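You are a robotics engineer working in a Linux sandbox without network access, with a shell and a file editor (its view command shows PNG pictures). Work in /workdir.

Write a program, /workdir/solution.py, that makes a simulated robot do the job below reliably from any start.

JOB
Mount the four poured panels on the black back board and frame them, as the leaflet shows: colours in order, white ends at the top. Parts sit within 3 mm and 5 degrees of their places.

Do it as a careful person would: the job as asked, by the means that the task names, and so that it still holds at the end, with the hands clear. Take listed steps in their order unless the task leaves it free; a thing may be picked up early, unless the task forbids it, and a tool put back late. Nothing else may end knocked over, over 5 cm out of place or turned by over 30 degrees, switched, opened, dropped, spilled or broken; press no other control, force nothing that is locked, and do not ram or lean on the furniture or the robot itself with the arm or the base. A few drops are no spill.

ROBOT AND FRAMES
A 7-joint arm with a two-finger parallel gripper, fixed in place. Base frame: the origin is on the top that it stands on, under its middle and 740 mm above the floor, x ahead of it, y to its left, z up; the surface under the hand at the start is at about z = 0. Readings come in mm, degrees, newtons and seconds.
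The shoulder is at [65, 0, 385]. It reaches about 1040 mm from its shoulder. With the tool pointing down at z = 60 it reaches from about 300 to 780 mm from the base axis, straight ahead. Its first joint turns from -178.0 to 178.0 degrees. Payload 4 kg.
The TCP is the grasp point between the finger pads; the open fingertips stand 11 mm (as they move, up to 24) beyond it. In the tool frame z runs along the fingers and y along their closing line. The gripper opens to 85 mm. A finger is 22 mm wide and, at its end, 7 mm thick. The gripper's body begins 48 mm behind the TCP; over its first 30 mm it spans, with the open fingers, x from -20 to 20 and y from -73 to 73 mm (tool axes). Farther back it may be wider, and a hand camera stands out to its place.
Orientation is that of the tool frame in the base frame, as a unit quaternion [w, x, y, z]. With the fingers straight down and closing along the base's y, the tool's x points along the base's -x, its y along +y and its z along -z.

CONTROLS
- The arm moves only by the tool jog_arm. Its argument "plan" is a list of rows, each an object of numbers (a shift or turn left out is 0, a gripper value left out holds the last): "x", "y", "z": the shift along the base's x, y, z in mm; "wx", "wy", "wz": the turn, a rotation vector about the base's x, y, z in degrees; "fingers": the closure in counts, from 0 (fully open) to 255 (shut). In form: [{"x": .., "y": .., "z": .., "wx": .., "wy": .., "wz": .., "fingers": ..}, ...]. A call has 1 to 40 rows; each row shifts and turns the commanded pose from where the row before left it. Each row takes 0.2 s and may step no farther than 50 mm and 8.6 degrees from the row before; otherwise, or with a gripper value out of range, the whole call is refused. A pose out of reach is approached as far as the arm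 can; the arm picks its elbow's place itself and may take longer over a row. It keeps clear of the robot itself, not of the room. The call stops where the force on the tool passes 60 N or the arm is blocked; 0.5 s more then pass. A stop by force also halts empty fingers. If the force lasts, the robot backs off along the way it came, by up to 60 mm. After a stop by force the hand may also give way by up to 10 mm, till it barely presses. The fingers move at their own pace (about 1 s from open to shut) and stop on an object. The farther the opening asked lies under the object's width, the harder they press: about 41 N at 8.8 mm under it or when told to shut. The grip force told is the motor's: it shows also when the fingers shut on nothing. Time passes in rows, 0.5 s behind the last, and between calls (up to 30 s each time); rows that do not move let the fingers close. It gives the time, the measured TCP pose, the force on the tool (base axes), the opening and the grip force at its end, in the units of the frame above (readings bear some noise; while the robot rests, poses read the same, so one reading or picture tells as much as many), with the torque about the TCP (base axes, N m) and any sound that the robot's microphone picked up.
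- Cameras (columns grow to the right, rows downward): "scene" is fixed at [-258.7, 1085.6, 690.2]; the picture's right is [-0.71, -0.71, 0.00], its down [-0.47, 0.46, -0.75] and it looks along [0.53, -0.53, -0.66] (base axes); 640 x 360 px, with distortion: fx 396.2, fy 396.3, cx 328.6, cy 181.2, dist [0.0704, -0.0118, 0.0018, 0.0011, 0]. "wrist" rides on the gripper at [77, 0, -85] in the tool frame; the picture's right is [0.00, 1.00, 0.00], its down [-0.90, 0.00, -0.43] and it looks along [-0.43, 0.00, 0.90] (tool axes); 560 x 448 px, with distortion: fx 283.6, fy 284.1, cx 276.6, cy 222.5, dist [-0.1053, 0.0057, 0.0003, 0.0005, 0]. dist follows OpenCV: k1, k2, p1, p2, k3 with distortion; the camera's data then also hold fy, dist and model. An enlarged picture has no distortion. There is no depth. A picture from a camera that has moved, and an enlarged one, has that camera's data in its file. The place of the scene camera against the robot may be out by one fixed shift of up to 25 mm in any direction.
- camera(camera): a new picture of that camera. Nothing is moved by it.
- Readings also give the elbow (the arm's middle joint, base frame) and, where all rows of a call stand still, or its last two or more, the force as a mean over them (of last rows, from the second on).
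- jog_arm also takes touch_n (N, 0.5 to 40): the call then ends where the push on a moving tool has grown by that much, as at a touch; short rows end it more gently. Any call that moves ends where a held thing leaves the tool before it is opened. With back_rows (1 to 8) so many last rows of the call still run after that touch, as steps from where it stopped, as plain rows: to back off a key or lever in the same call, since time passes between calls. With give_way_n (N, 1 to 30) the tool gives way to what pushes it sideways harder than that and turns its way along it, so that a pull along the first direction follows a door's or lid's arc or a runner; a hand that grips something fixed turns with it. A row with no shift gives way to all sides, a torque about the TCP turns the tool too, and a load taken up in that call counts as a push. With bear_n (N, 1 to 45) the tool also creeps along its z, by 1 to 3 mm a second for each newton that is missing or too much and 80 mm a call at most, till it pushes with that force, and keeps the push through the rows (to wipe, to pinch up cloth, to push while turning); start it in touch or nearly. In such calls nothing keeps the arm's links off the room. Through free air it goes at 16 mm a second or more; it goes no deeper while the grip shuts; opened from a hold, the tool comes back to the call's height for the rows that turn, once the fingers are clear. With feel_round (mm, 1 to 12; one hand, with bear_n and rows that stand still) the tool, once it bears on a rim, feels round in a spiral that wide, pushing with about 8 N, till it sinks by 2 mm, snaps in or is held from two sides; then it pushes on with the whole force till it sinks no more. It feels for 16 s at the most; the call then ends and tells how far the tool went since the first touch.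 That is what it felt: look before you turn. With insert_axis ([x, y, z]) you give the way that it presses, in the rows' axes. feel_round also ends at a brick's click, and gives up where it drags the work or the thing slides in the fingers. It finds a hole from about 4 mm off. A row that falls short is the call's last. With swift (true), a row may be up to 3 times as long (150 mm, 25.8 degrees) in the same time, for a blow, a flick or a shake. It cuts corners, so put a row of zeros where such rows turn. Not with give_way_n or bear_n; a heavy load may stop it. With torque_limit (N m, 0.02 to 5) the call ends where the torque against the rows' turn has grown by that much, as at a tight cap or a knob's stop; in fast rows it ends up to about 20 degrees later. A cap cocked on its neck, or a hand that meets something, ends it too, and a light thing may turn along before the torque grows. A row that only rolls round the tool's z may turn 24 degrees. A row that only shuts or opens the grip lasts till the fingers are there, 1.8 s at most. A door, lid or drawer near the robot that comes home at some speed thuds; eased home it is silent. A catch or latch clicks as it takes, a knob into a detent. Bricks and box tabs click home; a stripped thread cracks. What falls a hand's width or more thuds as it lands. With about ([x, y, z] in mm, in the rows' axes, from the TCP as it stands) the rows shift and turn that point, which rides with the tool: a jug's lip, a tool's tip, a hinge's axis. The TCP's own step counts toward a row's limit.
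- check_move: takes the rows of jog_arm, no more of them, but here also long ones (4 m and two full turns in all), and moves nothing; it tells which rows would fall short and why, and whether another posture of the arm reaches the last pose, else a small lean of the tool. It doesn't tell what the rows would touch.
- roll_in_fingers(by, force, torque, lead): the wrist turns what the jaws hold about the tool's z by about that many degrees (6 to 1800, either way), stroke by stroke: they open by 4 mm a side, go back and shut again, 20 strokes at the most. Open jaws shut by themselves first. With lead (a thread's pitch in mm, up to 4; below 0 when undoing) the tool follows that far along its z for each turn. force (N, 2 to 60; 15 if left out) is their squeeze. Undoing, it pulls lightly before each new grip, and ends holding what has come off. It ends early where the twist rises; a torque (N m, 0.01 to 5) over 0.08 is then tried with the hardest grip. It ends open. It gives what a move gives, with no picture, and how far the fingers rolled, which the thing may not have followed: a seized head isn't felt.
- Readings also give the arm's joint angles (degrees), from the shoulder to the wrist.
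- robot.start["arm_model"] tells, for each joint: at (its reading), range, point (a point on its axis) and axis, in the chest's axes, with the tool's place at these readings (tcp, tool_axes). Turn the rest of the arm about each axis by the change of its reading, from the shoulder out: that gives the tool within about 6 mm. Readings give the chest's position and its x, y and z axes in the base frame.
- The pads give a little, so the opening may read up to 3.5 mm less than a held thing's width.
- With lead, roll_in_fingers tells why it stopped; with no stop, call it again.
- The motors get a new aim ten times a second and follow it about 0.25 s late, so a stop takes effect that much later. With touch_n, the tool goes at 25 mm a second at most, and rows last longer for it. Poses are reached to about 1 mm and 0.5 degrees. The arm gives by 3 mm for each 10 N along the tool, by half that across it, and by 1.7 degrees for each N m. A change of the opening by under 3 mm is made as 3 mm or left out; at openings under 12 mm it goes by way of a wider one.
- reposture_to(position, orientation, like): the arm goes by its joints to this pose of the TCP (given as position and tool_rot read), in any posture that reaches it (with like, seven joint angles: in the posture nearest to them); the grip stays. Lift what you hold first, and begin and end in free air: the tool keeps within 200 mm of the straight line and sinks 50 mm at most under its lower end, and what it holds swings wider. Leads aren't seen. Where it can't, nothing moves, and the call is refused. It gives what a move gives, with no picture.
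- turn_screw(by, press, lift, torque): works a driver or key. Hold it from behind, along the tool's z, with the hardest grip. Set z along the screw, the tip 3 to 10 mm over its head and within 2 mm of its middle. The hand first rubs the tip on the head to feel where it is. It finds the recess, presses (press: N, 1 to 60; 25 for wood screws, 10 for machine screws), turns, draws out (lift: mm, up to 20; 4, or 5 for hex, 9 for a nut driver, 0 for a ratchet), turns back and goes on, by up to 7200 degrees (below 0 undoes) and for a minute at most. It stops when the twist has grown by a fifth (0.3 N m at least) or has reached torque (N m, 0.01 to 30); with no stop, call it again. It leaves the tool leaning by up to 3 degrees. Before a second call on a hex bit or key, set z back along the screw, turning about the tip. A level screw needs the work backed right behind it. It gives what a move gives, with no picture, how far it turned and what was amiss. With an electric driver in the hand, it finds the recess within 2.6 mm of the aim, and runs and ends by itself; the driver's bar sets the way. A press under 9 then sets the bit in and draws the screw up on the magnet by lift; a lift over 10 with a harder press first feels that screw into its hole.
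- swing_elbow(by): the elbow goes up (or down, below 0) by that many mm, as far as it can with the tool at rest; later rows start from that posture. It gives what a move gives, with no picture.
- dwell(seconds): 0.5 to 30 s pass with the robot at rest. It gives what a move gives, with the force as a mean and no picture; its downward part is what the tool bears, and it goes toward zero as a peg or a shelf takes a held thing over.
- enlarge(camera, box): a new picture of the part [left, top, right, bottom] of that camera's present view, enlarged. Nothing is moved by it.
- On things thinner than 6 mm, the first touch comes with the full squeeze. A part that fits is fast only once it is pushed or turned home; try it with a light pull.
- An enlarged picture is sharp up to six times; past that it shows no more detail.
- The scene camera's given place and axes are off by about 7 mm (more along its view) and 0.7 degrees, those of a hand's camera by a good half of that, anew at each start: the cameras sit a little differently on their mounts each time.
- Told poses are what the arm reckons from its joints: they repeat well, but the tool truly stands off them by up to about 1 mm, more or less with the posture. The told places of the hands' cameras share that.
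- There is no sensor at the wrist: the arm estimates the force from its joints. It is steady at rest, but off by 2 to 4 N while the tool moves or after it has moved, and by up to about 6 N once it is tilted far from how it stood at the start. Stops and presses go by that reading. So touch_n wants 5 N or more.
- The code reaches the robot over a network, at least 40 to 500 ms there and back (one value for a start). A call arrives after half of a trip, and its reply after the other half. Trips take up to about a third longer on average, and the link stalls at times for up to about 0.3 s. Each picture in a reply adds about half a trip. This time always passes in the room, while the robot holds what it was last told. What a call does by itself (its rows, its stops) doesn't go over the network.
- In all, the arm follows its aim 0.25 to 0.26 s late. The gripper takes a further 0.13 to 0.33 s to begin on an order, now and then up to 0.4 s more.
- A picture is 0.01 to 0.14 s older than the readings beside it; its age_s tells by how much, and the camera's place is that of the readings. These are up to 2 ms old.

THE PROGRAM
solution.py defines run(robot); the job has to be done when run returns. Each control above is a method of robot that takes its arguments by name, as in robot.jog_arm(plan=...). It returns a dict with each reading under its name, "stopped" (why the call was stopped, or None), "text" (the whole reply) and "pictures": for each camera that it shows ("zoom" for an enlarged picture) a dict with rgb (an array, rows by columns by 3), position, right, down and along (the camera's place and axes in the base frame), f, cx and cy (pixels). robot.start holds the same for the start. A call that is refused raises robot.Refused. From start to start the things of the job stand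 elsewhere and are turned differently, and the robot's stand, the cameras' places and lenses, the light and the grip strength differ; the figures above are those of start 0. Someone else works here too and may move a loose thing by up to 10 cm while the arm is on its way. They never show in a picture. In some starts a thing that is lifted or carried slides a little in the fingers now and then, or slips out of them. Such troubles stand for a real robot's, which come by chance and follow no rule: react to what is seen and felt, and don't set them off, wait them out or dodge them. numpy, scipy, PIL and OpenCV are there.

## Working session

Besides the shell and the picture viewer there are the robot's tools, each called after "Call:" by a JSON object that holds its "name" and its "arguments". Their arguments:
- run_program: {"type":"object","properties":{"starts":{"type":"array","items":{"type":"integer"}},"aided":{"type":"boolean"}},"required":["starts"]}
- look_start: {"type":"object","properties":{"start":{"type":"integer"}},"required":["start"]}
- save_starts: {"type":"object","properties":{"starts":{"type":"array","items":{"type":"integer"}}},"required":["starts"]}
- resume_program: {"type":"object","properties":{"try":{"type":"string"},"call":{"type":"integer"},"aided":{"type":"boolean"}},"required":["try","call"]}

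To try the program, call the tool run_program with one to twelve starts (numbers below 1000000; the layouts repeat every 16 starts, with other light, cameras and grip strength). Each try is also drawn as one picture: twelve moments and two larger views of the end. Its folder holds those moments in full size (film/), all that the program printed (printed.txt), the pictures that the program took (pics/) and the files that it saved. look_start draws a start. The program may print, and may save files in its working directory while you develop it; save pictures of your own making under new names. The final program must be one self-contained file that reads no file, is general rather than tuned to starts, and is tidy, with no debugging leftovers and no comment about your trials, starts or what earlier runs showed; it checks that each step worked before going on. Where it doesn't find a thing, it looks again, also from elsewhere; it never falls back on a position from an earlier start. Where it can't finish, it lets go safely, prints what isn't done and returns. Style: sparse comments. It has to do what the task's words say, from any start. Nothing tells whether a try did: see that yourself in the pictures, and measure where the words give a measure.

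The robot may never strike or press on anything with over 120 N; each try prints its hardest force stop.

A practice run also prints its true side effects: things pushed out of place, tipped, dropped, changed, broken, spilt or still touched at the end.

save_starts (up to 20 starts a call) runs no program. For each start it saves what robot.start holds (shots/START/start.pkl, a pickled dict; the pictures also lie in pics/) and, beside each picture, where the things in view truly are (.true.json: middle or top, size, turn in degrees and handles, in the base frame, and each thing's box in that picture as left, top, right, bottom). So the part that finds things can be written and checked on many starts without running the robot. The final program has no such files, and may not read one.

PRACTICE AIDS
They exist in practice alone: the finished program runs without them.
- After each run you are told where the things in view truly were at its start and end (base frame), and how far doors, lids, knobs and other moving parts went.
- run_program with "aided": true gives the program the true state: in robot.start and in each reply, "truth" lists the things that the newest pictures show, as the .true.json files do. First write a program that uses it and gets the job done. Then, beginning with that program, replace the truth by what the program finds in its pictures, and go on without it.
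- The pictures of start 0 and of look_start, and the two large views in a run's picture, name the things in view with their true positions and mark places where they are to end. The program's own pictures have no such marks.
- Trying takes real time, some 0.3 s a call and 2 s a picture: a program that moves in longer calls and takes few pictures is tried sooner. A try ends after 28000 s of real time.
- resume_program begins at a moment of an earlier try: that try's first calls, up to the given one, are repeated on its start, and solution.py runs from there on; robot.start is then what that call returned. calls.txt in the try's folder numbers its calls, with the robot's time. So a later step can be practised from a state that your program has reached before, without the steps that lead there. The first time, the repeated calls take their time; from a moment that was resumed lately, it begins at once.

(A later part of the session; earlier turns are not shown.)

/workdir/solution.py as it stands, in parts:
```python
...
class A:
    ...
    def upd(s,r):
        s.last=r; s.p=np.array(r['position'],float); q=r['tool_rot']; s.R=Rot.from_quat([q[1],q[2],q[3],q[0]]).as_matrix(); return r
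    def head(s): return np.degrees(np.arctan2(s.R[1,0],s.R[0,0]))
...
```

```bash
cd /workdir
cat > v.py <<'E'
"""Mount four poured panels on a pegged back board and frame them with four mitred rails.

Lengths are in mm and angles in degrees. Poses are 4 x 4 matrices in the base frame.
"""
import itertools

import cv2
import numpy as np
from scipy.optimize import least_squares
from scipy.spatial import ConvexHull
from scipy.spatial.transform import Rotation


# ---------------------------------------------------------------- geometry

def pose(x=0., y=0., z=0., yaw=0., pitch=0., roll=0.):
    T = np.eye(4)
    T[:3, :3] = Rotation.from_euler('ZYX', [yaw, pitch, roll], degrees=True).as_matrix()
    T[:3, 3] = x, y, z
    return T


def twist(v):
    T = np.eye(4)
    T[:3, :3] = Rotation.from_rotvec(v[3:], degrees=True).as_matrix()
    T[:3, 3] = v[:3]
    return T


def untwist(T):
    return np.r_[T[:3, 3], Rotation.from_matrix(T[:3, :3]).as_rotvec(degrees=True)]


def inv(T):
    return np.linalg.inv(T)


def apply(T, points):
    return np.asarray(points, float) @ T[:3, :3].T + T[:3, 3]


def shifted(T, d):
    return pose(*d) @ T


def heading(T):
    return np.degrees(np.arctan2(T[1, 0], T[0, 0]))


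def slope(T):
    return np.degrees(np.arccos(np.clip(T[2, 2], -1, 1)))


def wrap(angle):
    return (angle + 180) % 360 - 180


def norm(v):
    return np.linalg.norm(v, axis=-1)


def ramp(x, low, high):
    return np.clip((x - low) / (high - low), 0, 1)


def grid(*axes):
    return np.array(list(itertools.product(*axes)), float)


class Solid:
    """A convex body, with its edges cut into short segments."""

    def __init__(self, corners, step=11.):
        self.corners = np.asarray(corners, float)
        planes = ConvexHull(self.corners).equations
        self.planes = planes[np.unique(planes.round(5) + 0., axis=0, return_index=True)[1]]
        on = abs(self.corners @ self.planes[:, :3].T + self.planes[:, 3]) < 1e-3
        mid, half, faces = [], [], []
        for i, j in itertools.combinations(range(len(on)), 2):
            shared = np.nonzero(on[i] & on[j])[0]
            if len(shared) == 2:
                a, d = self.corners[i], self.corners[j] - self.corners[i]
                count = max(2, round(norm(d) / step))
                margin = min(1.5 / norm(d), .2)
                cuts = np.linspace(margin, 1 - margin, count + 1)
                for t0, t1 in zip(cuts, cuts[1:]):
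                    mid.append(a + d * (t0 + t1) / 2)
                    half.append(d * (t1 - t0) / 2)
                    faces.append(shared)
        self.mid, self.half, self.faces = np.array(mid), np.array(half), np.array(faces)
        self.skin = np.vstack([self.corners, self.mid])

    def distance(self, T, points):
        """Lower bound of the points' distance from the body; below zero inside it."""
        return (apply(inv(T), points) @ self.planes[:, :3].T + self.planes[:, 3]).max(-1)

    def hides(self, T, eye, points, margin=1.):
        back = inv(T)
        eye = apply(back, eye)
        gap = eye @ self.planes[:, :3].T + self.planes[:, 3] - margin
        rate = (apply(back, points) - eye) @ self.planes[:, :3].T
        t = -gap / np.where(abs(rate) < 1e-9, 1e-9, rate)
        enter = np.where(rate < 0, t, 0).max(-1)
        return enter < np.where(rate < 0, 1, t).min(-1).clip(max=1)

    def edges(self, T, eye, outline_only=False):
        """Middles, half lengths and weights of the edge segments that face the eye."""
        ray = apply(inv(T), eye) - self.mid
        facing = np.einsum('nfk,nk->nf', self.planes[self.faces, :3], ray / norm(ray)[:, None])
        outline = (facing.max(1) > 0) & (facing.min(1) <= 0)
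        crease = (facing.min(1) > 0) & (not outline_only)
        keep = outline | crease
        weight = np.where(abs(facing).min(1) < .07, .3, 1.) * np.where(facing.max(1) < .12, .3, 1.)
        return self.mid[keep], self.half[keep], weight[keep]


def block(x, y, z):
    return Solid(grid([-x / 2, x / 2], [-y / 2, y / 2], [-z / 2, z / 2]))


def mitred(length):
    """A rail; its long, outer face is at +y."""
    return Solid([[sx * (length / 2 - cut), y, z] for sx in (-1, 1)
                  for cut, y in ((0, 8), (16, -8)) for z in (-11, 11)])


# ---------------------------------------------------------------- the kit, as the leaflet shows it

BOARD_THICK, PEG_TOP, PEG_RADIUS, TRAY_TOP = 12., 20., 3., 9.
BOARD = Solid(grid([-135, 135], [-95, 95], [0, BOARD_THICK]))
TRAY = Solid(grid([-160, 160], [-120, 120], [0, TRAY_TOP]), step=25.)
PEG = Solid(grid([-PEG_RADIUS, PEG_RADIUS], [-PEG_RADIUS, PEG_RADIUS], [BOARD_THICK, PEG_TOP]))
PEGS = np.vstack([grid([-x, x], [-y, y], [0]) for x, y in ((28, 40), (84, 40), (90, 87), (127, 50))])
PANEL = block(130, 42, 16)  # its white end is at +x
COLOURS = ('teal', 'purple', 'pink', 'gold')
SOLIDS = {**dict.fromkeys(COLOURS, PANEL), 'long': mitred(268), 'short': mitred(188)}
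HOLE_X = {**dict.fromkeys(COLOURS, 40.), 'long': 90., 'short': 50.}


def size(kind):
    return np.ptp(SOLIDS[kind].corners, axis=0)


# ---------------------------------------------------------------- the hand

def finger_reach(width):
    """How far the fingertips stand beyond the TCP at this opening."""
    return np.sqrt(57 ** 2 - (width / 2 - 5.5) ** 2) - 32.4


def hand_solids(width):
    tip, w = finger_reach(width), width / 2
    sections = ([(11, w, tip), (11, w + 7.5, tip), (11, w, tip - 17), (11, w + 7.5, tip - 17)],
                [(11, w, tip - 17), (11, w + 13, tip - 17), (11, w, tip - 38), (14, w + 22, tip - 38)],
                [(19, w + 1, tip - 41), (14, w + 32, tip - 47), (19, 7, -78), (14, 68, -68), (14, 68, -90)])
    solids = [Solid([[sx * x, side * y, z] for x, y, z in section for sx in (-1, 1)], step=6.)
              for section in sections for side in (-1, 1)]
    return solids + [Solid(grid([-36, 36], [-42, 42], [-70, -150]))]


# ---------------------------------------------------------------- pictures

class View:
    """A picture and its camera. `mount` corrects the told camera pose, `grey` the colour cast."""

    def __init__(self, picture, mount=np.eye(4), grey=(0., 0.), blockers=()):
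        axes = np.array([picture['right'], picture['down'], picture['along']], float).T
        self.told = np.eye(4)
        self.told[:3, :3] = Rotation.from_matrix(axes).as_matrix()
        self.told[:3, 3] = picture['position']
        self.set_mount(mount)
        self.focal = np.array([picture['f'], picture.get('fy', picture['f'])], float)
        self.centre = np.array([picture['cx'], picture['cy']], float)
        self.dist = np.asarray(picture.get('dist', np.zeros(5)), float)
        self.rgb = cv2.GaussianBlur(np.asarray(picture['rgb'], np.float32), (0, 0), .6)
        self.extent = np.array(self.rgb.shape[1::-1])
        self.grey, self.blockers = grey, list(blockers)

    def set_mount(self, mount):
        self.pose = self.told @ mount
        self.eye = self.pose[:3, 3]

    def project(self, points):
        c = (points - self.eye) @ self.pose[:3, :3]
        depth = np.maximum(c[..., 2], 1.)
        x, y = c[..., 0] / depth, c[..., 1] / depth
        k1, k2, p1, p2, k3 = self.dist
        r2 = np.minimum(x * x + y * y, 2.5)
        gain = 1 + r2 * (k1 + r2 * (k2 + r2 * k3))
        return np.stack([x * gain + 2 * p1 * x * y + p2 * (r2 + 2 * x * x),
                         y * gain + 2 * p2 * x * y + p1 * (r2 + 2 * y * y)], -1) * self.focal + self.centre

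    def sees(self, points, bodies=(), border=3):
        u = self.project(points)
        seen = ((u > border) & (u < self.extent - 1 - border)).all(-1)
        for solid, T in [*self.blockers, *bodies]:
            if seen.any():
                seen[seen] = ~solid.hides(T, self.eye, points[seen])
        return seen

    def pixels(self, u):
        flat = u.reshape(len(u), -1, 2).astype(np.float32)
        rgb = cv2.remap(self.rgb, flat, None, cv2.INTER_LINEAR, borderMode=cv2.BORDER_REPLICATE)
        return rgb.reshape(*u.shape[:-1], 3)

    def tones(self, points):
        """Log brightness, log red over green and log green over blue at these points."""
        r, g, b = np.moveaxis(np.log(self.pixels(self.project(points)) + 8), -1, 0)
        return g, r - g - self.grey[0], g - b - self.grey[1]

    def box(self, points, margin=8):
        u = self.project(points)
        low = np.clip(u.min(0) - margin, 0, self.extent - 40)
        high = np.clip(u.max(0) + margin, low + 40, self.extent)
        return [int(v) for v in (*low, *high)]


def likeness(kind, a, b):
    """How much the two colour ratios look like this material, from 0 to 1."""
    if kind == 'teal':
        return ramp(-a, .08, .2) * ramp(-a - abs(b), 0, .05)
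    if kind == 'purple':
        return ramp(-b, .06, .18) * ramp(-.9 * b - a, 0, .04) * ramp(a, -.1, -.04)
    if kind == 'pink':
        return ramp(a, .06, .18) * ramp(a + .9 * b, 0, .04) * ramp(-b - .15 * a, -.04, .01)
    if kind == 'gold':
        return ramp(b - np.maximum(2 * a, .32), 0, .15) * ramp(a, 0, .06)
    if kind == 'white':
        return ramp(np.hypot(a, .6 * (b - .04)), .11, .06)
    if kind == 'tray':
        return ramp(a, .05, .09) * ramp(a, .24, .19) * ramp(b, .11, .17) * ramp(b, .5, .4)
    return ramp(a, .17, .24) * ramp(b - .6 * a, 0, .06) * ramp(2.3 * a - b, 0, .1)


# ---------------------------------------------------------------- rough search on a level plane

def scan(view, centre, radius, z, layers, score, angles, cell=2.5, count=3):
    """Best (score, pose) of a pattern of boxes, slid and turned over the plane at height z."""
    n = int(radius / cell)
    steps = np.arange(-n, n + 1) * cell
    xs, ys = np.meshgrid(steps, steps)
    points = np.dstack([xs + centre[0], ys + centre[1], np.full_like(xs, z)])
    few = points[::3, ::3]
    seen = cv2.resize(view.sees(few).astype(np.float32), xs.shape) > .5
    maps = np.dstack([m * seen for m in layers(*view.tones(points))] + [seen]).astype(np.float32)
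    pad = int(190 / cell)
    found = []
    for angle in angles:
        turn = cv2.getRotationMatrix2D((n, n), float(angle), 1.)
        turn[:, 2] += pad
        sums = cv2.integral(cv2.warpAffine(maps, turn, (2 * (n + pad) + 1,) * 2), sdepth=cv2.CV_32F)

        def mean(layer, x0, x1, y0, y1):
            i0, i1, j0, j1 = (pad + int(np.floor(v / cell + 1)) for v in (x0, x1, y0, y1))
            part = lambda j, i: sums[j:j + 2 * n + 1, i:i + 2 * n + 1, layer]
            return (part(j1, i1) - part(j0, i1) - part(j1, i0) + part(j0, i0)) / ((i1 - i0) * (j1 - j0))

        values = score(mean).astype(np.float32)
        for _ in range(count):
            _, best, _, at = cv2.minMaxLoc(values)
            found.append((best, pose(*centre[:2], z, angle) @ pose(steps[at[0]], steps[at[1]])))
            cv2.circle(values, at, int(25 / cell), -9., -1)
    found.sort(key=lambda f: -f[0])
    distinct = []
    for value, T in found:
        if len(distinct) < count and all(norm(T[:2, 3] - U[:2, 3]) > 28 for _, U in distinct):
            distinct.append((value, T))
    return distinct


def rim(mean, layer, x, y, depth):
    return [mean(layer, x, x + depth, -y, y), mean(layer, -x - depth, -x, -y, y),
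            mean(layer, -x, x, y, y + depth), mean(layer, -x, x, -y - depth, -y)]


def spot_board(view, centre, radius, cell=4.):
    def score(mean):
        inside = np.max([mean(0, x, x + 120, y, y + 80) for x in (-120, 0) for y in (-80, 0)], 0)
        around = np.sort([(light + 1e-3) / (seen + 1e-3) for light, seen in
                          zip(rim(mean, 0, 142, 102, 14), rim(mean, -1, 142, 102, 14))], 0)
        whole = mean(-1, -125, 125, -85, 85) > .97
        return whole * (around[:3].mean(0) - inside - 2 * mean(1, -120, 120, -80, 80))

    layers = lambda light, a, b: [light - 3, ramp(np.hypot(a, b), .2, .4)]
    found = scan(view, centre, radius, BOARD_THICK, layers, score, range(0, 180, 4), cell)
    return [shifted(T, (0, 0, -BOARD_THICK)) for value, T in found if value > .2]


def spot_trays(view, centre, radius, cell=5.):
    def score(mean):
        return mean(0, -155, 155, -115, 115) - np.mean(rim(mean, 0, 165, 125, 20), 0)

    layers = lambda light, a, b: [np.maximum(likeness('tray', a, b), likeness('long', a, b))]
    found = scan(view, centre, radius, TRAY_TOP, layers, score, range(0, 180, 3), cell, count=12)
    trays = []
    for value, T in found:
        if value > .45 and all(norm(T[:2, 3] - U[:2, 3]) > 220 for U in trays):
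            trays.append(shifted(T, (0, 0, -TRAY_TOP)))
    return trays[:2]


def spot_parts(view, kind, centre, radius, z=19., cell=2.5, count=3):
    """Level guesses at parts of this kind, as (score, pose)."""
    half = size(kind)[0] / 2

    def panel(mean):
        paint = mean(0, -65, 20, -20, 20)
        beside = mean(0, -65, 20, 27, 37) + mean(0, -65, 20, -37, -27) + mean(0, -80, -70, -20, 20)
        return (paint - .4 * beside) * (.7 + .3 * mean(1, 35, 62, -17, 17))

    def rail(mean):
        thirds = np.linspace(14 - half, half - 14, 4)
        inside = np.array([mean(0, x0, x1, -7, 7) for x0, x1 in zip(thirds, thirds[1:])])
        beside = mean(0, -half, half, 13, 22) + mean(0, -half, half, -22, -13)
        beyond = mean(0, half + 2, half + 24, -6, 6) + mean(0, -half - 24, -half - 2, -6, 6)
        return .7 * inside.mean(0) + .3 * inside.min(0) - .3 * beside - .35 * beyond

    layers = lambda light, a, b: [likeness(kind, a, b), likeness('white', a, b)]
    if kind in COLOURS:
        found = scan(view, centre, radius, z, layers, panel, range(0, 360, 6), cell, count)
    else:
        found = scan(view, centre, radius, z, layers, rail, np.arange(0, 180, 2.5), cell, count)
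    return [f for f in found if f[0] > (.1 if kind in COLOURS else .3)]


# ---------------------------------------------------------------- fitting models to edges

OPPONENT = np.array([[1 / 3, 1 / 3, 1 / 3], [1.6, -1.6, 0], [0, 1., -1.]], np.float32)


def edge_peaks(view, mid, half, reach, peaks=4):
    """The strongest edges across each segment: their offsets in mm and their strengths."""
    along = view.project(mid[:, None] + half[:, None] * np.linspace(-1, 1, 9)[:, None])
    at = along[:, 4]
    tangent = along[:, -1] - along[:, 0]
    normal = tangent[:, ::-1] * [1, -1] / (norm(tangent)[:, None] + 1e-9)
    gradient = np.einsum('nkj,nj->nk', view.project(mid[:, None] + .1 * np.eye(3)) - at[:, None], normal) / .1
    scale = norm(gradient) + 1e-9
    n = int(np.clip(reach * np.median(scale), 2, 40)) + 3
    across = np.arange(-n, n + 1)[:, None] * normal[:, None, None]
    profile = view.pixels(along[:, :, None] + across).mean(1) @ OPPONENT.T
    change = norm(profile[:, 2:] - profile[:, :-2])
    level = profile[..., 0].mean(1, keepdims=True) + 25
    before, here, after = change[:, :-2], change[:, 1:-1], change[:, 2:]
    strength = np.where((here > before) & (here >= after), here / level, 0)
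    offset = np.arange(2 - n, n - 1) + .5 * (after - before) / np.maximum(2 * here - before - after, 1e-6)
    best = np.argsort(-strength, axis=1)[:, :peaks]
    strength = np.take_along_axis(strength, best, 1)
    offset = np.where(strength > 0, np.take_along_axis(offset, best, 1), 0)
    return dict(offset=offset / scale[:, None], strength=strength ** 2 / (strength ** 2 + .07 ** 2),
                direction=gradient / scale[:, None], scale=scale, at=at, normal=normal)


def measure(model, T, views, reach):
    """Edge evidence of all views for a model, which lists its segments for a view and a pose."""
    rows = []
    for index, view in enumerate(views):
        mid, half, weight = model(view, T)
        if len(mid):
            row = edge_peaks(view, apply(T, mid), half @ T[:3, :3].T, reach)
            rows.append(dict(row, mid=mid, half=half, weight=weight, view=np.full(len(mid), index)))
    return {key: np.concatenate([row[key] for row in rows]) for key in rows[0]} if rows else None


def match(evidence, moved, spread):
    """For each segment the likeliest edge's offset, and the trust in it."""
    sigma = np.maximum(spread, .7 / evidence['scale'])[:, None]
    odds = evidence['strength'] * np.exp(-.5 * ((evidence['offset'] - moved[:, None]) / sigma) ** 2)
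    total = odds.sum(1)
    sharp = odds ** 2 + 1e-30
    return (sharp * evidence['offset']).sum(1) / sharp.sum(1), total / (total + .25)


def fit(model, T, views, leeway, spreads=(3., 1.5, .7, .3), prior=None):
    """Move a model onto the edges in the views. `leeway` bounds each of its six freedoms."""
    prior = T if prior is None else prior
    stiffness = np.diag(1 / np.square(leeway, dtype=float))
    evidence = None
    for spread in spreads:
        evidence = measure(model, T, views, 2.5 * spread + .5)
        if evidence is None:
            break
        d = evidence['direction'] @ T[:3, :3]
        J = np.hstack([d, np.radians(np.cross(evidence['mid'], d))])
        noise = np.maximum(.5 * spread + .1, .5 / evidence['scale'])
        pull, step = untwist(inv(T) @ prior), np.zeros(6)
        for _ in range(5):
            target, trust = match(evidence, J @ step, spread)
            JW = J.T * (trust * evidence['weight'] / noise ** 2)
            step = np.linalg.solve(JW @ J + stiffness, JW @ target + stiffness @ pull)
        T = T @ twist(step)
        evidence['target'], evidence['trust'] = match(evidence, J @ step, spread)
        miss = abs(evidence['offset'] - (J @ step)[:, None]) / np.maximum(.5, 1.2 / evidence['scale'])[:, None]
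        evidence['hit'] = (evidence['strength'] * ramp(miss, 1.5, .5)).max(1)
    return T, evidence


def share(evidence, chosen=True):
    """The share of the chosen segments that lie on an edge."""
    if evidence is None:
        return 0.
    weight = evidence['weight'] * chosen
    return float(weight @ evidence['hit'] / (weight.sum() + .5))


def solid_model(solid, others=(), outline_only=False):
    def model(view, T):
        mid, half, weight = solid.edges(T, view.eye, outline_only)
        seen = view.sees(apply(T, mid), others)
        return mid[seen], half[seen], weight[seen]
    return model


def board_model(mounted=(), pegs=PEGS):
    """The board's outline, the pegs' rims and the parts on it, given as (kind, pose on the board)."""
    turn = np.radians(np.arange(0, 360, 45))
    ring = np.c_[np.cos(turn), np.sin(turn), 0 * turn]
    rims = (pegs[:, None] + ring * PEG_RADIUS + [0, 0, PEG_TOP - 1]).reshape(-1, 3)
    tangents = np.tile(ring[:, [1, 0, 2]] * [-.5, .5, 0], (len(pegs), 1))

    def model(view, T):
        bodies = [(SOLIDS[kind], T @ place) for kind, place in mounted]
        mid, half, weight = BOARD.edges(T, view.eye, outline_only=True)
        groups = [(mid, half, weight, bodies), (rims, tangents, np.full(len(rims), .6), bodies)]
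        for i, (kind, place) in enumerate(mounted):
            mid, half, weight = SOLIDS[kind].edges(T @ place, view.eye, outline_only=True)
            groups.append((apply(place, mid), half @ place[:3, :3].T, .2 * weight, bodies[:i] + bodies[i + 1:]))
        seen = np.concatenate([view.sees(apply(T, group[0]), group[3]) for group in groups])
        return [np.concatenate([group[k] for group in groups])[seen] for k in range(3)]
    return model


def on_pegs(evidence):
    return norm(evidence['half']) < 1


def calibrate(views, fits):
    """The camera's true mount and the board's pose that explain all views of the board."""
    first = fits[0][0]
    mount, T = np.eye(4), pose(*first[:2, 3], 0, heading(first))
    for _ in range(2):
        def residuals(v):
            rows = [v[:6] / [6, 6, 6, 1, 1, 1]]
            for view, (_, e) in zip(views, fits):
                view.set_mount(twist(v[:6]))
                u = view.project(apply(T @ pose(v[6], v[7], 0, v[8]), e['mid']))
                error = ((u - e['at']) * e['normal']).sum(1) / e['scale'] - e['target']
                rows.append(error * np.sqrt(e['trust'] * e['weight']) / .3)
            return np.concatenate(rows)

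        solution = least_squares(residuals, np.r_[untwist(mount), 0, 0, 0], loss='soft_l1')
        v = solution.x
        error = .3 * np.median(abs(residuals(v)))
        mount, T = twist(v[:6]), T @ pose(v[6], v[7], 0, v[8])
        fits = [fit(board_model(), T, [view], [1, 1, 1, .3, .3, .3], (.7, .3)) for view in views]
    return mount, T, error
E
cat > tv1.py <<'E'
from v import *
import pickle,glob,time
np.set_printoptions(precision=2,suppress=True,linewidth=170)
def tool(P):
    T=np.eye(4); T[:3,:3]=P['R']; T[:3,3]=P['tcp']; return T
def mk(P,**k): return View(P,blockers=[(s,tool(P)) for s in hand_solids(P['width'])] if P['cam']=='wrist' else [],**k)
def thing(P,name): return [t for t in P['truth'] if name in t['name']]
if __name__=='__main__':
  out={}
  for f in sorted(glob.glob('runs/008_*/log.pkl')):
    L=pickle.load(open(f,'rb')); b=thing(L[0],'black')[0]; t0=time.time()
    c=spot_board(mk(L[0]),(400,330),520,5.)
    print(f,b['centre'],b['yaw'],[(T[:2,3],round(heading(T))) for T in c],round(time.time()-t0,1))
    V=[mk(P) for P in L if P['tag']=='board']; F=[]
    T=spot_board(V[0],c[0][:2,3],260,3.)[0]
    for v in V:
        U,e=fit(board_model(),T,[v],[20,20,.1,.01,.01,10],(6,4,2))
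        U,e=fit(board_model(),U,[v],[10,10,10,2,2,3],(2,1,.5,.3)); F.append((U,e))
    print('   ',[(round(share(e,on_pegs(e)),2),round(share(e,~on_pegs(e)),2)) for U,e in F])
    m,T,err=calibrate(V,F); print('   ',untwist(m),T[:3,3],round(heading(T),2),round(err,3),round(time.time()-t0,1))
    for v in V:
        U,e=fit(board_model(),T,[v],[3,3,.01,.01,.01,3],(1,.5,.3))
        def only(peg):
            def md(view,T):
                r=board_model()(view,T); k=(norm(r[1])<1)==peg; return [x[k] for x in r]
            return untwist(inv(T)@fit(md,T,[v],[3,3,.01,.01,.01,3],(1,.5,.3))[0])[[0,1,5]]
        print('      ',untwist(inv(T)@U)[[0,1,5]],only(True),only(False))
    l,a,bb=V[1].tones(apply(T,grid(range(-110,111,10),range(-70,71,10),[12])))
    out[f]=(m,T,(np.median(a),np.median(bb)))
  pickle.dump(out,open('cal.pkl','wb'))
E
python3 tv1.py
```

```text
runs/008_start16/log.pkl [287.0, 504.0, 10.0] -82.0 [(array([293.25, 484.69]), 96), (array([284.61, 518.97]), 96), (array([296.38, 454.85]), 96)] 0.2
    [(0.96, 0.98), (0.96, 0.98), (0.9, 0.97), (0.89, 0.97)]
    [-1.23  4.88 -2.19 -0.18 -0.   -0.35] [287.67 504.67   0.  ] 98.32 0.148 0.6
       [ 0.08  0.06 -0.02] [ 0.07  0.   -0.01] [ 0.09  0.09 -0.02]
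       [-0.27  0.12  0.02] [-0.28  0.17  0.01] [-0.27  0.07  0.03]
       [ 0.09 -0.07 -0.03] [ 0.07 -0.02 -0.04] [ 0.11 -0.11 -0.01]
       [ 0.09 -0.11  0.03] [ 0.01 -0.07  0.03] [ 0.24 -0.15  0.03]
runs/008_start17/log.pkl [305.0, 527.0, 10.0] 178.0 [(array([275., 535.]), 0), (array([ 37.52, 115.68]), 168), (array([318.07, 527.26]), 92)] 0.2
    [(0.96, 0.98), (0.96, 0.98), (0.06, 0.76), (0.91, 0.97)]
    [-0.01  5.35 -0.77  0.22  0.19 -0.72] [304.57 526.06   0.  ] 178.85 0.113 0.6
       [-0.04  0.08  0.  ] [-0.02  0.1   0.  ] [-0.06  0.06  0.  ]
       [-0.11  0.06 -0.03] [-0.11  0.13 -0.03] [-0.13  0.02 -0.02]
       [ 0.17 -0.    0.03] [ 0.24 -0.03  0.03] [0.08 0.03 0.04]
       [ 0.01 -0.18 -0.01] [-0.01 -0.13 -0.01] [ 0.04 -0.21  0.01]
runs/008_start18/log.pkl [495.0, 123.0, 10.0] 134.0 [(array([499.58,  94.82]), 136), (array([ 35.07, 160.8 ]), 80), (array([474.19, 123.61]), 44)] 0.2
    [(0.97, 0.98), (0.95, 0.97), (0.91, 0.97), (0.9, 0.97)]
    [-2.39 -0.86 -6.61 -0.09  0.4  -0.1 ] [496.28 122.46   0.  ] 134.27 0.122 0.6
       [-0.12  0.01 -0.02] [-0.06  0.05 -0.02] [-0.17 -0.02 -0.01]
       [ 0.03 -0.02 -0.02] [ 0.06  0.05 -0.03] [-0.02 -0.08 -0.02]
       [0.   0.06 0.04] [0.09 0.03 0.04] [-0.11  0.1   0.05]
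       [ 0.04 -0.02  0.01] [0.08 0.01 0.  ] [-0.   -0.04  0.03]
runs/008_start19/log.pkl [405.0, 350.0, 10.0] 166.0 [(array([403.46, 360.22]), 164), (array([ 26.75, -71.63]), 76), (array([403.4 , 390.11]), 172)] 0.2
    [(0.96, 0.97), (0.96, 0.97), (0.92, 0.97), (0.29, 0.58)]
    [  3.39  -1.79 -10.07  -0.09   0.17  -0.94] [404.3  350.51   0.  ] 166.35 0.136 0.6
       [-0.06  0.03 -0.01] [-0.03  0.02  0.  ] [-0.09  0.04 -0.02]
       [-0.03  0.02 -0.01] [-0.01  0.04 -0.  ] [-0.05  0.01 -0.02]
       [0.04 0.01 0.03] [ 0.08 -0.08  0.02] [0.02 0.08 0.03]
       [ 0.01 -0.06 -0.01] [ 0.02 -0.08 -0.02] [-0.01 -0.05 -0.  ]
runs/008_start20/log.pkl [503.0, 280.0, 10.0] -95.0 [(array([500.8 , 296.99]), 80), (array([505.44, 332.65]), 176), (array([495., 245.]), 0)] 0.2
    [(0.96, 0.97), (0.97, 0.97), (0.91, 0.97), (0.91, 0.97)]
    [ 2.61 -4.11 -0.77 -0.02  0.29 -0.34] [503.16 279.1    0.  ] 85.22 0.142 0.6
       [-0.1  -0.01 -0.01] [-0.01  0.09  0.01] [-0.19 -0.09 -0.02]
       [-0.11  0.17  0.01] [-0.05  0.26  0.  ] [-0.18  0.1   0.  ]
       [ 0.1  -0.12 -0.03] [ 0.14 -0.18 -0.03] [ 0.07 -0.08 -0.02]
       [ 0.24 -0.06  0.01] [0.27 0.02 0.01] [ 0.21 -0.11  0.01]
runs/008_start22/log.pkl [492.0, 202.0, 10.0] -148.0 [(array([486.91, 219.22]), 32), (array([530.62, 243.76]), 120), (array([457.56, 199.95]), 124)] 0.2
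    [(0.93, 0.97), (0.95, 0.97), (0.88, 0.97), (0.89, 0.96)]
    [ 2.2   1.57 -2.76  0.16 -0.23 -0.06] [491.95 201.72   0.  ] 32.38 0.145 0.5
       [0.08 0.06 0.02] [0.02 0.16 0.03] [ 0.14 -0.01  0.  ]
       [ 0.08 -0.06 -0.  ] [ 0.08  0.03 -0.01] [ 0.07 -0.14 -0.  ]
       [-0.08  0.05 -0.01] [-0.14  0.18 -0.01] [-0.03 -0.03 -0.  ]
       [-0.17 -0.04 -0.02] [-0.28  0.06 -0.01] [ 0.21 -0.09 -0.02]
runs/008_start26/log.pkl [504.0, 290.0, 10.0] 159.0 [(array([538.4 , 300.91]), 160), (array([ 77.68, -74.03]), 76), (array([  76.42, -104.19]), 172)] 0.2
    [(0.95, 0.96), (0.94, 0.96), (0.88, 0.96), (0.86, 0.96)]
    [ 1.    2.91 -7.3  -0.11  0.29 -0.2 ] [504.49 290.82   0.  ] 159.16 0.16 0.6
       [ 0.01 -0.1   0.02] [ 0.03 -0.18  0.03] [-0.03 -0.03  0.01]
       [-0.1   0.07 -0.04] [-0.09  0.06 -0.03] [-0.12  0.08 -0.05]
       [0.21 0.04 0.04] [0.2  0.05 0.05] [0.2  0.03 0.03]
       [-0.05  0.06 -0.01] [ 0.03  0.01 -0.02] [-0.1   0.08 -0.01]
runs/008_start27/log.pkl [444.0, 294.0, 10.0] 93.0 [(array([465.66, 312.28]), 92), (array([468.39, 282.58]), 88), (array([460.19, 368.75]), 8)] 0.2
    [(0.95, 0.98), (0.96, 0.98), (0.91, 0.97), (0.92, 0.97)]
    [-1.12 -1.55 -7.44 -0.1  -0.3   0.57] [443.37 292.91   0.  ] 92.2 0.131 0.6
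       [-0.03 -0.1   0.02] [-0.   -0.15  0.02] [-0.07 -0.06  0.01]
       [ 0.12 -0.01 -0.  ] [ 0.18  0.03 -0.01] [ 0.05 -0.04  0.01]
       [-0.2   0.09 -0.04] [-0.17  0.15 -0.04] [-0.22  0.06 -0.05]
       [0.04 0.08 0.  ] [0.11 0.11 0.  ] [-0.02  0.05 -0.01]
```

```bash
cd /workdir; cat > tv2.py <<'E'
from tv1 import *
import v as vv
cal=pickle.load(open('cal.pkl','rb'))
for f in sorted(cal):
    L=pickle.load(open(f,'rb')); m,T,grey=cal[f]
    V=[mk(P,mount=m) for P in L if P['tag']=='board']
    F=[fit(board_model(),T,[v],[3,3,3,1,1,1],(1,.5,.3))[1] for v in V]
    def res(p):
        rows=[]
        for k,(v,e) in enumerate(zip(V,F)):
            v.set_mount(twist(p[:6])); M=e['mid'].copy(); peg=on_pegs(e); top=(M[:,2]>6)&~peg; bot=(M[:,2]<1)
            M[peg,2]=p[9]; M[top,2]=p[10]; M[bot,2]=p[11]; M[~peg,0]*=1+p[12]/135; M[~peg,1]*=1+p[13]/95
            u=v.project(apply(T@pose(p[6],p[7],0,p[8]),M)); rows.append((((u-e['at'])*e['normal']).sum(1)/e['scale']-e['target'])*np.sqrt(e['trust']*e['weight'])/.3)
        rows.append([(p[9]-19)/.01]); return np.concatenate(rows)
    s=least_squares(res,np.r_[untwist(m),0,0,0,19,12,0,0,0],loss='soft_l1'); print(f[5:16],s.x[:6],'peg,top,bot,dx,dy',s.x[9:],round(np.median(abs(s.fun))*.3,3),sum((e['mid'][:,2]<1).sum() for e in F))
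E
python3 tv2.py
```

```text
008_start16 [-1.22  4.83 -1.13 -0.12 -0.04 -0.26] peg,top,bot,dx,dy [ 19.    10.49 -92.38   0.03   0.  ] 0.073 0
008_start17 [-0.03  5.16  0.12  0.25  0.19 -0.73] peg,top,bot,dx,dy [19.   10.89 69.31 -0.06 -0.05] 0.088 0
008_start18 [-2.36 -1.05 -5.62 -0.06  0.39 -0.07] peg,top,bot,dx,dy [ 19.    10.77 -94.37  -0.05  -0.05] 0.066 0
008_start19 [ 3.43 -2.   -9.   -0.06  0.15 -0.91] peg,top,bot,dx,dy [19.   10.99 49.96 -0.21 -0.17] 0.069 0
008_start20 [ 2.65 -4.33  0.17 -0.    0.26 -0.25] peg,top,bot,dx,dy [ 19.    10.92 137.99  -0.12  -0.08] 0.097 0
008_start22 [ 2.22  1.37 -1.72  0.19 -0.23 -0.05] peg,top,bot,dx,dy [ 19.    10.79 -91.33  -0.08  -0.11] 0.072 0
008_start26 [ 0.94  2.69 -6.09 -0.07  0.31 -0.21] peg,top,bot,dx,dy [19.   10.94  0.14 -0.24 -0.22] 0.077 0
008_start27 [-1.03 -1.65 -6.48 -0.06 -0.34  0.65] peg,top,bot,dx,dy [  19.     11.12 -118.73   -0.18   -0.17] 0.086 0
```

```bash
cd /workdir
sed -i 's/TRAY_TOP = 12., 20./TRAY_TOP = 11., 20./' v.py; python3 tv1.py >/dev/null
cat >> v.py <<'E'


# ---------------------------------------------------------------- parts in pictures

def surface_points(kind, T, view):
    """Points on the faces that the view sees; of a panel's poured face only the painted stretch."""
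    length, width, height = size(kind)
    xs = np.linspace(-.38 * length, .38 * length, 15)
    eye = apply(inv(T), view.eye)
    faces = []
    for axis, extent, other in ((2, height, width), (1, width, height)):
        side = np.sign(eye[axis])
        if abs(eye[axis]) - extent / 2 > .25 * norm(eye):
            painted = xs[xs < 12] if kind in COLOURS and axis == 2 and side > 0 else xs
            across = np.linspace(-.3 * other, .3 * other, 5)
            flat = [side * extent / 2]
            faces.append(grid(painted, across, flat) if axis == 2 else grid(painted, flat, across))
    points = apply(T, np.vstack(faces)) if faces else np.zeros((0, 3))
    return points[view.sees(points)]


def colour_share(kind, T, views, points=None):
    values = []
    for view in views:
        at = surface_points(kind, T, view) if points is None else apply(T, points)
        at = at[view.sees(at)]
        if len(at):
            values.append(likeness(kind, *view.tones(at)[1:]))
    return float(np.concatenate(values).mean()) if values else 0.


def grade(kind, T, views, evidence):
    """From 0 to 1: how well a fitted part agrees with the pictures in its edges, ends and colour."""
    if evidence is None:
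        return 0.
    crosswise = abs(evidence['half'][:, 0]) < .9 * norm(evidence['half'])
    ends = [share(evidence, crosswise & (side * evidence['mid'][:, 0] > 0)) for side in (-1, 1)]
    value = .5 * share(evidence, ~crosswise) + .15 * max(ends) + .35 * min(ends)
    value *= ramp(colour_share(kind, T, views), *((-.05, .2) if kind in COLOURS else (0, .5)))
    if kind in COLOURS and abs(T[2, 2]) > .5:
        up = np.sign(T[2, 2])
        painted = colour_share(kind, T, views, grid([48, 52, 56, 60], [-12, -6, 0, 6, 12], [8 * up]))
        value *= 1 - .7 * (painted if up > 0 else 1 - painted)
    return float(value)


def fit_part(kind, guesses, views, others=(), leeway=(15, 15, 10, 8, 8, 10), enough=.9, keep=3):
    """The best (grade, pose) reached from these guesses."""
    model = solid_model(SOLIDS[kind], others)
    results = []
    for guess in guesses:
        T, evidence = fit(model, guess, views, leeway)
        results.append((grade(kind, T, views, evidence), T))
        if results[-1][0] > enough:
            break
    results.sort(key=lambda result: -result[0])
    for _, guess in results[:keep]:
        T, evidence = fit(model, guess, views, leeway, (1.5, .7, .3))
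        results.append((grade(kind, T, views, evidence), T))
    return max(results, key=lambda result: result[0])


def at_height(T, eye, z):
    """The same guess, moved along the line of sight to another height."""
    ray = T[:3, 3] - eye
    return shifted(T, ray * (z - T[2, 3]) / ray[2])


def upright_guesses(kind, T, eye):
    rest = size(kind)[2] / 2
    return [at_height(T, eye, floor + rest) @ pose(x, yaw=flip) for floor in (TRAY_TOP, 0) for x in (0, 6, -6)
            for flip in ((0,) if kind in COLOURS else (0, 180))]


def tumbled_guesses(kind, T, eye):
    _, width, height = size(kind)
    guesses = []
    for floor, pitch in ((TRAY_TOP, 0), (0, 0), (20, 0), (30, 0), (14, 7), (14, -7), (22, 12), (22, -12)):
        for roll in (0, 90, -90, 180, 18, -18) if kind in COLOURS else (0, 90, -90, 25, -25):
            base = at_height(T, eye, floor + (width if abs(roll) == 90 else height) / 2)
            if kind in COLOURS:
                guesses += [base @ pose(x, pitch=pitch, roll=roll) for x in ((0, -22) if abs(roll) > 45 else (0,))]
            else:
                guesses += [base @ pose(pitch=pitch) @ pose(yaw=flip, roll=roll)
                            for flip in ((0,) if abs(roll) == 90 else (0, 180))]
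    return guesses
E
cat > tv3.py <<'E'
from tv1 import *
cal=pickle.load(open('cal.pkl','rb'))
def tp(t):
    return pose(*t['centre'],t['yaw']+(90 if 'pour' in t['name'] else 0))
res={}
for f in sorted(cal):
    L=pickle.load(open(f,'rb')); m,Tb,grey=cal[f]; print(f)
    for i,P in enumerate(L):
        if P['tag'].startswith('hover'):
            t=min(thing(P,P['tag'][6:]),key=lambda t:norm(mk(P).project(np.array(t['centre']))-[280,160])); kind=t['name'].split()[0]
            V=[mk(P,mount=m,grey=grey),mk(L[i-1],mount=m,grey=grey)]; t0=time.time()
            c=spot_parts(V[0],kind,np.array(t['centre'])+[20,-10,0],220)
            c.sort(key=lambda c:norm(c[1][:2,3]-t['centre'][:2])); t1=time.time()
            if not c: print('   none',kind); continue
            g,T=fit_part(kind,upright_guesses(kind,c[0][1],V[0].eye),V); t2=time.time()
            g1,T1=fit_part(kind,upright_guesses(kind,c[0][1],V[0].eye),V[:1])
            g2=fit_part(kind,[T@pose(yaw=180)]+[T@pose(yaw=y,roll=r) for r in(90,-90) for y in(0,180)],V,enough=1)[0]
            res[f,i]=(kind,T)
            print('  %-6s'%kind,np.array([x[0] for x in c]),untwist(inv(T)@c[0][1])[[0,1]],'g %.2f %.2f wrong %.2f'%(g,g1,g2),untwist(inv(tp(t))@T).round(1),'1v',untwist(inv(T)@T1).round(1),'%.1f %.1f'%(t1-t0,t2-t1))
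pickle.dump(res,open('parts.pkl','wb'))
E
python3 tv3.py | sed 's/  */ /g; s/\[ /[/g'
```

```text
runs/008_start16/log.pkl
 teal [0.9 0.89 0.33] [-4.91 0.96] g 0.90 0.91 wrong 0.38 [-0.1 -0.9 -1.1 2.2 0.2 -0.1] 1v [0.3 0.1 -0.9 -1.3 1.6 0.1] 0.1 0.1
 purple [0.82 0.82 0.32] [-3.93 -2.96] g 0.85 0.87 wrong 0.42 [-1.1 -0.8 -1.4 -0.9 0.5 -0. ] 1v [0.4 0.4 -0.8 1.6 1.6 0. ] 0.1 0.1
 pink [0.88 0.79 0.39] [-0.17 -0.39] g 0.90 0.91 wrong 0.43 [-0.5 1.2 -0.8 0.5 -0.4 0.2] 1v [0.2 -0.2 0.4 -2.1 0.5 -0. ] 0.1 0.1
 gold [0.63 0.58 0.28] [-3.53 -1.39] g 0.82 0.86 wrong 0.49 [-0.3 -1.1 -0.7 1.3 -0.1 0.4] 1v [0.2 -0.2 -0.9 -4.8 1.3 0.1] 0.1 0.1
 long [0.93 0.72 0.75] [3.5 -1.79] g 0.76 0.79 wrong 0.42 [0. 0.5 0.3 -0.2 0.6 -179.6] 1v [0.6 0.3 0.4 0.5 0.5 -0. ] 0.1 0.1
 long [0.85 0.66 0.72] [21.91 1.72] g 0.41 0.43 wrong 0.50 [11.5 0.5 1.5 0.4 0.2 0.3] 1v [3.1 -0.2 -2.7 2.2 -0.1 180. ] 0.1 0.2
 short [0.8 0.69 0.69] [-1.28 1.95] g 0.72 0.74 wrong 0.42 [-0.3 -0.4 0. -0.4 0.6 -179.6] 1v [0.8 0.2 -1.8 1.1 2.6 0.1] 0.1 0.1
 short [0.98 0.65 0.74] [-3.13 -1.54] g 0.79 0.52 wrong 0.47 [0.5 0.8 0.6 0.3 1. -179.8] 1v [-5.3 0.3 -4.9 0.6 -2.7 -0. ] 0.1 0.1
runs/008_start17/log.pkl
 teal [0.76 0.41 0.54] [-3.04 0.83] g 0.80 0.91 wrong 0.41 [0.4 0.4 -1.4 -0.5 0.8 0.3] 1v [-0.2 0.3 -0.4 1.2 1. 0.1] 0.1 0.1
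 purple [0.85 0.8 0.35] [-5.05 -0.68] g 0.87 0.86 wrong 0.39 [-1.2 -0.5 -1.2 -13.9 1.1 0.4] 1v [-0.4 -0.8 1. 5.1 -1.1 -0.2] 0.1 0.1
 pink [0.89 0.34 0.7 ] [-2.64 0.15] g 0.86 0.86 wrong 0.37 [-0.3 1.1 -1. -4.3 0.9 0.5] 1v [0. 0.3 -0.8 2. 1.5 0.2] 0.1 0.1
 gold [0.65 0.63 0.35] [-2.96 0.48] g 0.86 0.89 wrong 0.51 [-0.3 1. -1. 1. 0.8 0.3] 1v [-0. 0.2 -0.9 -1. 1.7 0.2] 0.1 0.1
 long [0.93 0.68 0.78] [-6.84 -2.76] g 0.49 0.52 wrong 0.49 [0.7 -0.3 -0.5 0.1 1.4 -179.4] 1v [-1.3 0.3 -3. 0.2 0.5 -0.1] 0.1 0.2
 long [0.83 0.57 0.74] [23.31 1.04] g 0.53 0.52 wrong 0.40 [0.8 0.8 2.3 -0.1 0.9 -179.5] 1v [0.7 -0.1 -3.5 0.5 -1.2 0. ] 0.1 0.2
 short [0.85 0.88 0.94] [-0.64 -1.54] g 0.70 0.54 wrong 0.51 [0.2 0.6 0.7 -0.8 -0.7 -179.7] 1v [0.5 -0.4 -1.6 -1.3 -1. 0. ] 0.1 0.1
 short [0.91 0.75 0.9 ] [9.92 -1.37] g 0.69 0.52 wrong 0.38 [-0.1 0.8 1.1 -0.2 1.6 -179.4] 1v [1.4 0.1 -3.1 1. -0.6 0. ] 0.1 0.1
runs/008_start18/log.pkl
 teal [0.91 0.38 0.79] [-0.84 -1.86] g 0.88 0.90 wrong 0.41 [-1. 0.9 -0.9 -0.2 -0. 0.3] 1v [0. -0.3 -0.1 -1.2 -0.4 -0.1] 0.1 0.1
 purple [0.84 0.59 0.36] [-4.09 -1.07] g 0.90 0.91 wrong 0.45 [0.7 -1.1 -1.7 -0.1 0.7 0.1] 1v [0.1 0.3 -1. 0.6 1.9 0.1] 0.1 0.1
 pink [0.88 0.61 0.41] [-1.55 -0.88] g 0.89 0.91 wrong 0.47 [0.4 -1.5 -1.2 0.1 0.6 -0.4] 1v [0.1 0.2 -0.6 -0.4 1.4 -0.1] 0.1 0.1
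 gold [0.47 0.48 0.34] [6.72 -2.07] g 0.87 0.89 wrong 0.80 [-1.4 -1.7 -1. -1. -0.3 -0.5] 1v [-0.1 -0. -1. 1.1 -1.5 0. ] 0.1 0.1
 long [0.92 0.64 0.69] [-15.23 -2.34] g 0.49 0.52 wrong 0.39 [0.1 1.5 0. 0.5 1.3 -179.6] 1v [-4.1 0.3 -4.7 1. -0.6 -0. ] 0.1 0.1
 long [0.9 0.71 0.61] [6.99 1.9 ] g 0.50 0.46 wrong 0.40 [15.9 1.8 -0.2 0.6 -0.4 0. ] 1v [-4.3 -0.4 -3.2 -1.8 0.5 0. ] 0.1 0.1
 short [0.89 1. 0.85] [3.54 0.49] g 0.73 0.76 wrong 0.48 [-0.2 -1.2 0.8 0. 0.4 -179.8] 1v [-0.2 -0.4 -1.3 -0.9 -0.9 -0.1] 0.1 0.1
 short [0.98 0.95 0.76] [-1.24 -2.34] g 0.77 0.69 wrong 0.43 [-0.8 1.4 0.5 0.1 1.3 -179.9] 1v [0.4 0.2 -1.4 0.2 2.1 -0.1] 0.1 0.1
runs/008_start19/log.pkl
 teal [0.9 0.32 0.88] [-4.24 -0.29] g 0.90 0.90 wrong 0.38 [-0.8 0.3 -0.9 -0.9 0.1 0.4] 1v [0.3 0.2 -0.2 1.9 1.4 0. ] 0.1 0.1
 purple [0.85 0.71 0.36] [-3.02 0.44] g 0.89 0.89 wrong 0.41 [0.5 -0.4 -0.1 0.1 0.2 0.7] 1v [0. -0.2 -1.1 1.2 -1. -0. ] 0.1 0.1
 pink [0.88 0.83 0.38] [-0.22 -0.77] g 0.87 0.89 wrong 0.37 [0.4 0.4 -0.1 -1.8 -0.7 1. ] 1v [0.4 0.2 -0. 0.5 1.5 -0.5] 0.1 0.1
 gold [0.56 0.41 0.34] [1.77 -4.28] g 0.83 0.87 wrong 0.78 [0.7 -0.9 -0.5 -2.8 0.1 0.5] 1v [-0. 0.1 -0.8 3.3 -1.3 -0. ] 0.1 0.1
 long [0.89 0.64 0.67] [-21.07 -2.19] g 0.49 0.52 wrong 0.49 [1. -0.6 0.2 0.4 1.6 -179.5] 1v [-6. 0.7 -4.5 1.9 -1. -0.1] 0.1 0.2
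 long [0.88 0.67 0.83] [7.32 1.28] g 0.46 0.44 wrong 0.46 [19.8 0. -0.2 0.6 0.3 0.7] 1v [-5.6 -0. -0.8 1.2 -1.4 179.9] 0.1 0.1
 short [0.81 0.88 0.83] [4.49 2.96] g 0.72 0.72 wrong 0.37 [-0.4 0.3 0.4 -1. 0.7 -179.2] 1v [0.4 -0.1 -0.5 0.5 0.1 -0. ] 0.1 0.1
 short [0.96 0.89 0.81] [0.77 -0.65] g 0.78 0.74 wrong 0.44 [1.1 -0.6 0.6 0.1 1.5 -179.8] 1v [0.3 0.2 -1.4 0.2 1.9 0.1] 0.1 0.1
runs/008_start20/log.pkl
 teal [0.9 0.36 0.61] [-2.42 -1.7 ] g 0.88 0.90 wrong 0.33 [-0.8 0.3 -0.9 0.7 0.8 -0.1] 1v [0.2 -0. -0.3 -1.6 0.8 0.1] 0.1 0.1
 purple [0.85 0.74 0.35] [-3.61 -2.65] g 0.87 0.90 wrong 0.39 [0.1 0.8 -0.9 3.2 0.2 0.2] 1v [0.2 -0.2 -0.1 -1.2 1. -0.1] 0.1 0.1
 pink [0.88 0.62 0.4 ] [0.4 -2.44] g 0.94 0.91 wrong 0.41 [-0.3 1. -0.9 -0.9 0.7 0.4] 1v [0.3 0.1 0.3 0.5 0.9 0.1] 0.1 0.0
 gold [0.68 0.65 0.3 ] [-5.66 -2.41] g 0.85 0.87 wrong 0.47 [0.4 -1.2 -0.8 -0.9 0.2 -0.6] 1v [0.1 0.1 -0.8 -1.3 1.1 0.2] 0.1 0.1
 long [0.9 0.62 0.65] [9.07 1.44] g 0.48 0.44 wrong 0.42 [15.9 1.1 -1.1 0.8 -0.4 0. ] 1v [-5.3 -0.4 -1.2 -0.6 -2.5 -180. ] 0.1 0.2
 long [0.87 0.7 0.89] [12.47 1.57] g 0.39 0.43 wrong 0.42 [15. 0.9 1.4 1. 0.1 0.1] 1v [3.6 -0.1 -2.6 1.2 -0.8 179.9] 0.1 0.2
 short [0.84 0.86 0.8 ] [5.5 3.89] g 0.72 0.71 wrong 0.40 [0.5 -1.1 0.5 -0.3 -0.2 -179.8] 1v [-0.1 -0. -0.8 0.9 -0.4 -0. ] 0.1 0.1
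 short [0.8 0.69 0.91] [5.01 0.92] g 0.65 0.68 wrong 0.37 [0.5 -0.8 -0. -0.6 -0.6 -179.4] 1v [-0.7 -0.3 -1.2 -0.6 -1. -0.1] 0.1 0.1
runs/008_start22/log.pkl
 teal [0.9 0.32 0.88] [-5.03 1.09] g 0.86 0.90 wrong 0.38 [-0.6 -0.4 -1. 0.6 0.5 0.2] 1v [0.1 0.2 -1.1 0.3 1.4 0.1] 0.1 0.1
 purple [0.85 0.7 0.37] [-4.05 -0.81] g 0.82 0.90 wrong 0.44 [0.1 -1. -0.9 0.8 0.6 -0.4] 1v [0.4 0.3 -1.3 0.2 2.1 -0. ] 0.1 0.1
 pink [0.88 0.41 0.62] [-0.6 -1.33] g 0.90 0.90 wrong 0.40 [-0.5 -0.9 -0.6 1.1 0.5 0.2] 1v [0.1 0. -0.8 -1.5 1.4 0. ] 0.1 0.1
 gold [0.57 0.32 0.4 ] [-1.09 -3.23] g 0.81 0.86 wrong 0.67 [0.1 0.1 -0.1 -3.2 0.4 -0.3] 1v [-0.2 0.1 -1.3 3.7 -1.7 -0.1] 0.1 0.1
 long [0.89 0.67 0.72] [3.32 1.06] g 0.51 0.51 wrong 0.47 [16.8 0.4 0.3 0.9 0.1 0.1] 1v [-13.9 -0.3 -1.3 1.4 1.9 179.9] 0.1 0.1
 long [0.87 0.7 0.73] [14.58 -0.71] g 0.43 0.49 wrong 0.39 [43.5 0.5 0.6 -0. -1.5 179.9] 1v [-3.5 0.7 -2.5 2.6 -0.4 -0. ] 0.1 0.1
 short [0.87 0.99 0.88] [4.55 -0.66] g 0.65 0.53 wrong 0.37 [-0.3 -0.1 0.2 0.4 0.3 179.9] 1v [6.7 -0.1 -5. 0.3 4.1 -0. ] 0.1 0.1
 short [0.98 0.95 0.78] [-3.79 -0.95] g 0.75 0.66 wrong 0.43 [0.1 0.5 0.7 -0.5 -1.7 179.8] 1v [-0.2 0.1 -0.9 -0.3 0.7 0.1] 0.1 0.1
runs/008_start26/log.pkl
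 teal [0.89 0.33 0.89] [-3.36 1.66] g 0.78 0.90 wrong 0.34 [0.8 0.9 -0.3 0.9 0.4 0.1] 1v [0.1 0.2 -0.6 1.2 0.5 0. ] 0.1 0.1
 purple [0.85 0.85 0.37] [-3.32 -1.66] g 0.86 0.89 wrong 0.40 [0.7 -0.7 -0.7 0.1 -0.3 0.4] 1v [-0.2 0.1 -0.1 0.2 -0.2 0.1] 0.1 0.1
 pink [0.89 0.88 0.39] [-1.85 0.03] g 0.90 0.90 wrong 0.43 [-0.9 -0.2 -0.3 1.6 -0. -0. ] 1v [0.1 -0.2 -0.4 -1.5 0.7 -0.1] 0.1 0.1
 gold [0.54 0.38 0.33] [-1.88 -4.14] g 0.74 0.85 wrong 0.68 [-0.6 -0.9 0. -2.6 0.2 0.2] 1v [-0. -0. -1.2 1.1 -1.4 -0.1] 0.1 0.1
 long [0.89 0.75 0.58] [8.9 -0.06] g 0.39 0.47 wrong 0.35 [18.7 -1.1 -0.6 1. -0.5 0.2] 1v [-2.8 -0.7 -0.7 -1.6 -6. -179.9] 0.1 0.1
 long [0.88 0.66 0.65] [14.28 0.68] g 0.49 0.47 wrong 0.39 [15.7 -1.2 0.7 0.8 -0.1 0. ] 1v [-1.6 -0.9 -1.7 -3.8 1.3 -0. ] 0.1 0.2
 short [0.83 1. 0.88] [3.46 2.47] g 0.69 0.68 wrong 0.38 [0.5 1.6 -0.1 -1.1 0.5 -179.4] 1v [-0.2 -0. 0. 0.2 -0.2 0. ] 0.1 0.1
 short [0.98 0.96 0.78] [-5.7 -1.35] g 0.74 0.64 wrong 0.42 [-0.7 -1.4 0.1 -0.9 -1.1 179.9] 1v [-0. 0.1 -0.4 0.3 0.9 0.1] 0.1 0.1
runs/008_start27/log.pkl
 teal [0.89 0.36 0.61] [-1.4 -1.01] g 0.91 0.91 wrong 0.42 [0.5 1.7 -1.4 5.3 0.3 -1. ] 1v [0.2 -0.7 0. -6.5 0.6 0. ] 0.1 0.0
 purple [0.84 0.59 0.35] [-3.34 0.72] g 0.86 0.90 wrong 0.36 [0.8 -0.9 -0.8 -1.3 0.8 -1. ] 1v [-0.1 -0.2 -0.6 -0.5 0.6 -0. ] 0.1 0.1
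 pink [0.89 0.73 0.34] [-2.05 -1.18] g 0.91 0.89 wrong 0.39 [-0.6 -1.2 -0.4 0.2 1.5 -0.5] 1v [0.1 0.3 -0.4 0.5 -0.2 0. ] 0.1 0.0
 gold [0.7 0.63 0.3 ] [-2.89 -1.58] g 0.83 0.84 wrong 0.48 [-1.1 -1.5 -1.4 0.1 0.5 -0.9] 1v [0.3 -0.5 -0.6 -6.1 0.2 -0. ] 0.1 0.1
 long [0.91 0.68 0.63] [8.33 1.65] g 0.48 0.48 wrong 0.46 [16.3 -0.2 -0.8 0.6 -0.3 -0.3] 1v [-4. -0.6 0. -2.5 0.9 0.1] 0.1 0.2
 long [0.9 0.71 0.71] [-28.12 0.16] g 0.51 0.42 wrong 0.41 [0.8 -0.3 0.6 -0.4 -1.2 179.3] 1v [-13.1 0.2 -2.3 0. 0.5 -180. ] 0.1 0.1
 short [0.84 0.73 0.8 ] [3.93 2.59] g 0.74 0.77 wrong 0.51 [-1. -0.1 0.2 0.2 0. 179.9] 1v [-0.4 -0.5 -0.5 -2.4 -0.5 -0. ] 0.1 0.1
 short [0.98 0.91 0.94] [-3.59 -1.33] g 0.80 0.72 wrong 0.42 [1. 0.3 0.3 -0.5 -0.8 179.8] 1v [0.5 0.2 -0.4 -0.2 0.8 0. ] 0.1 0.1
```

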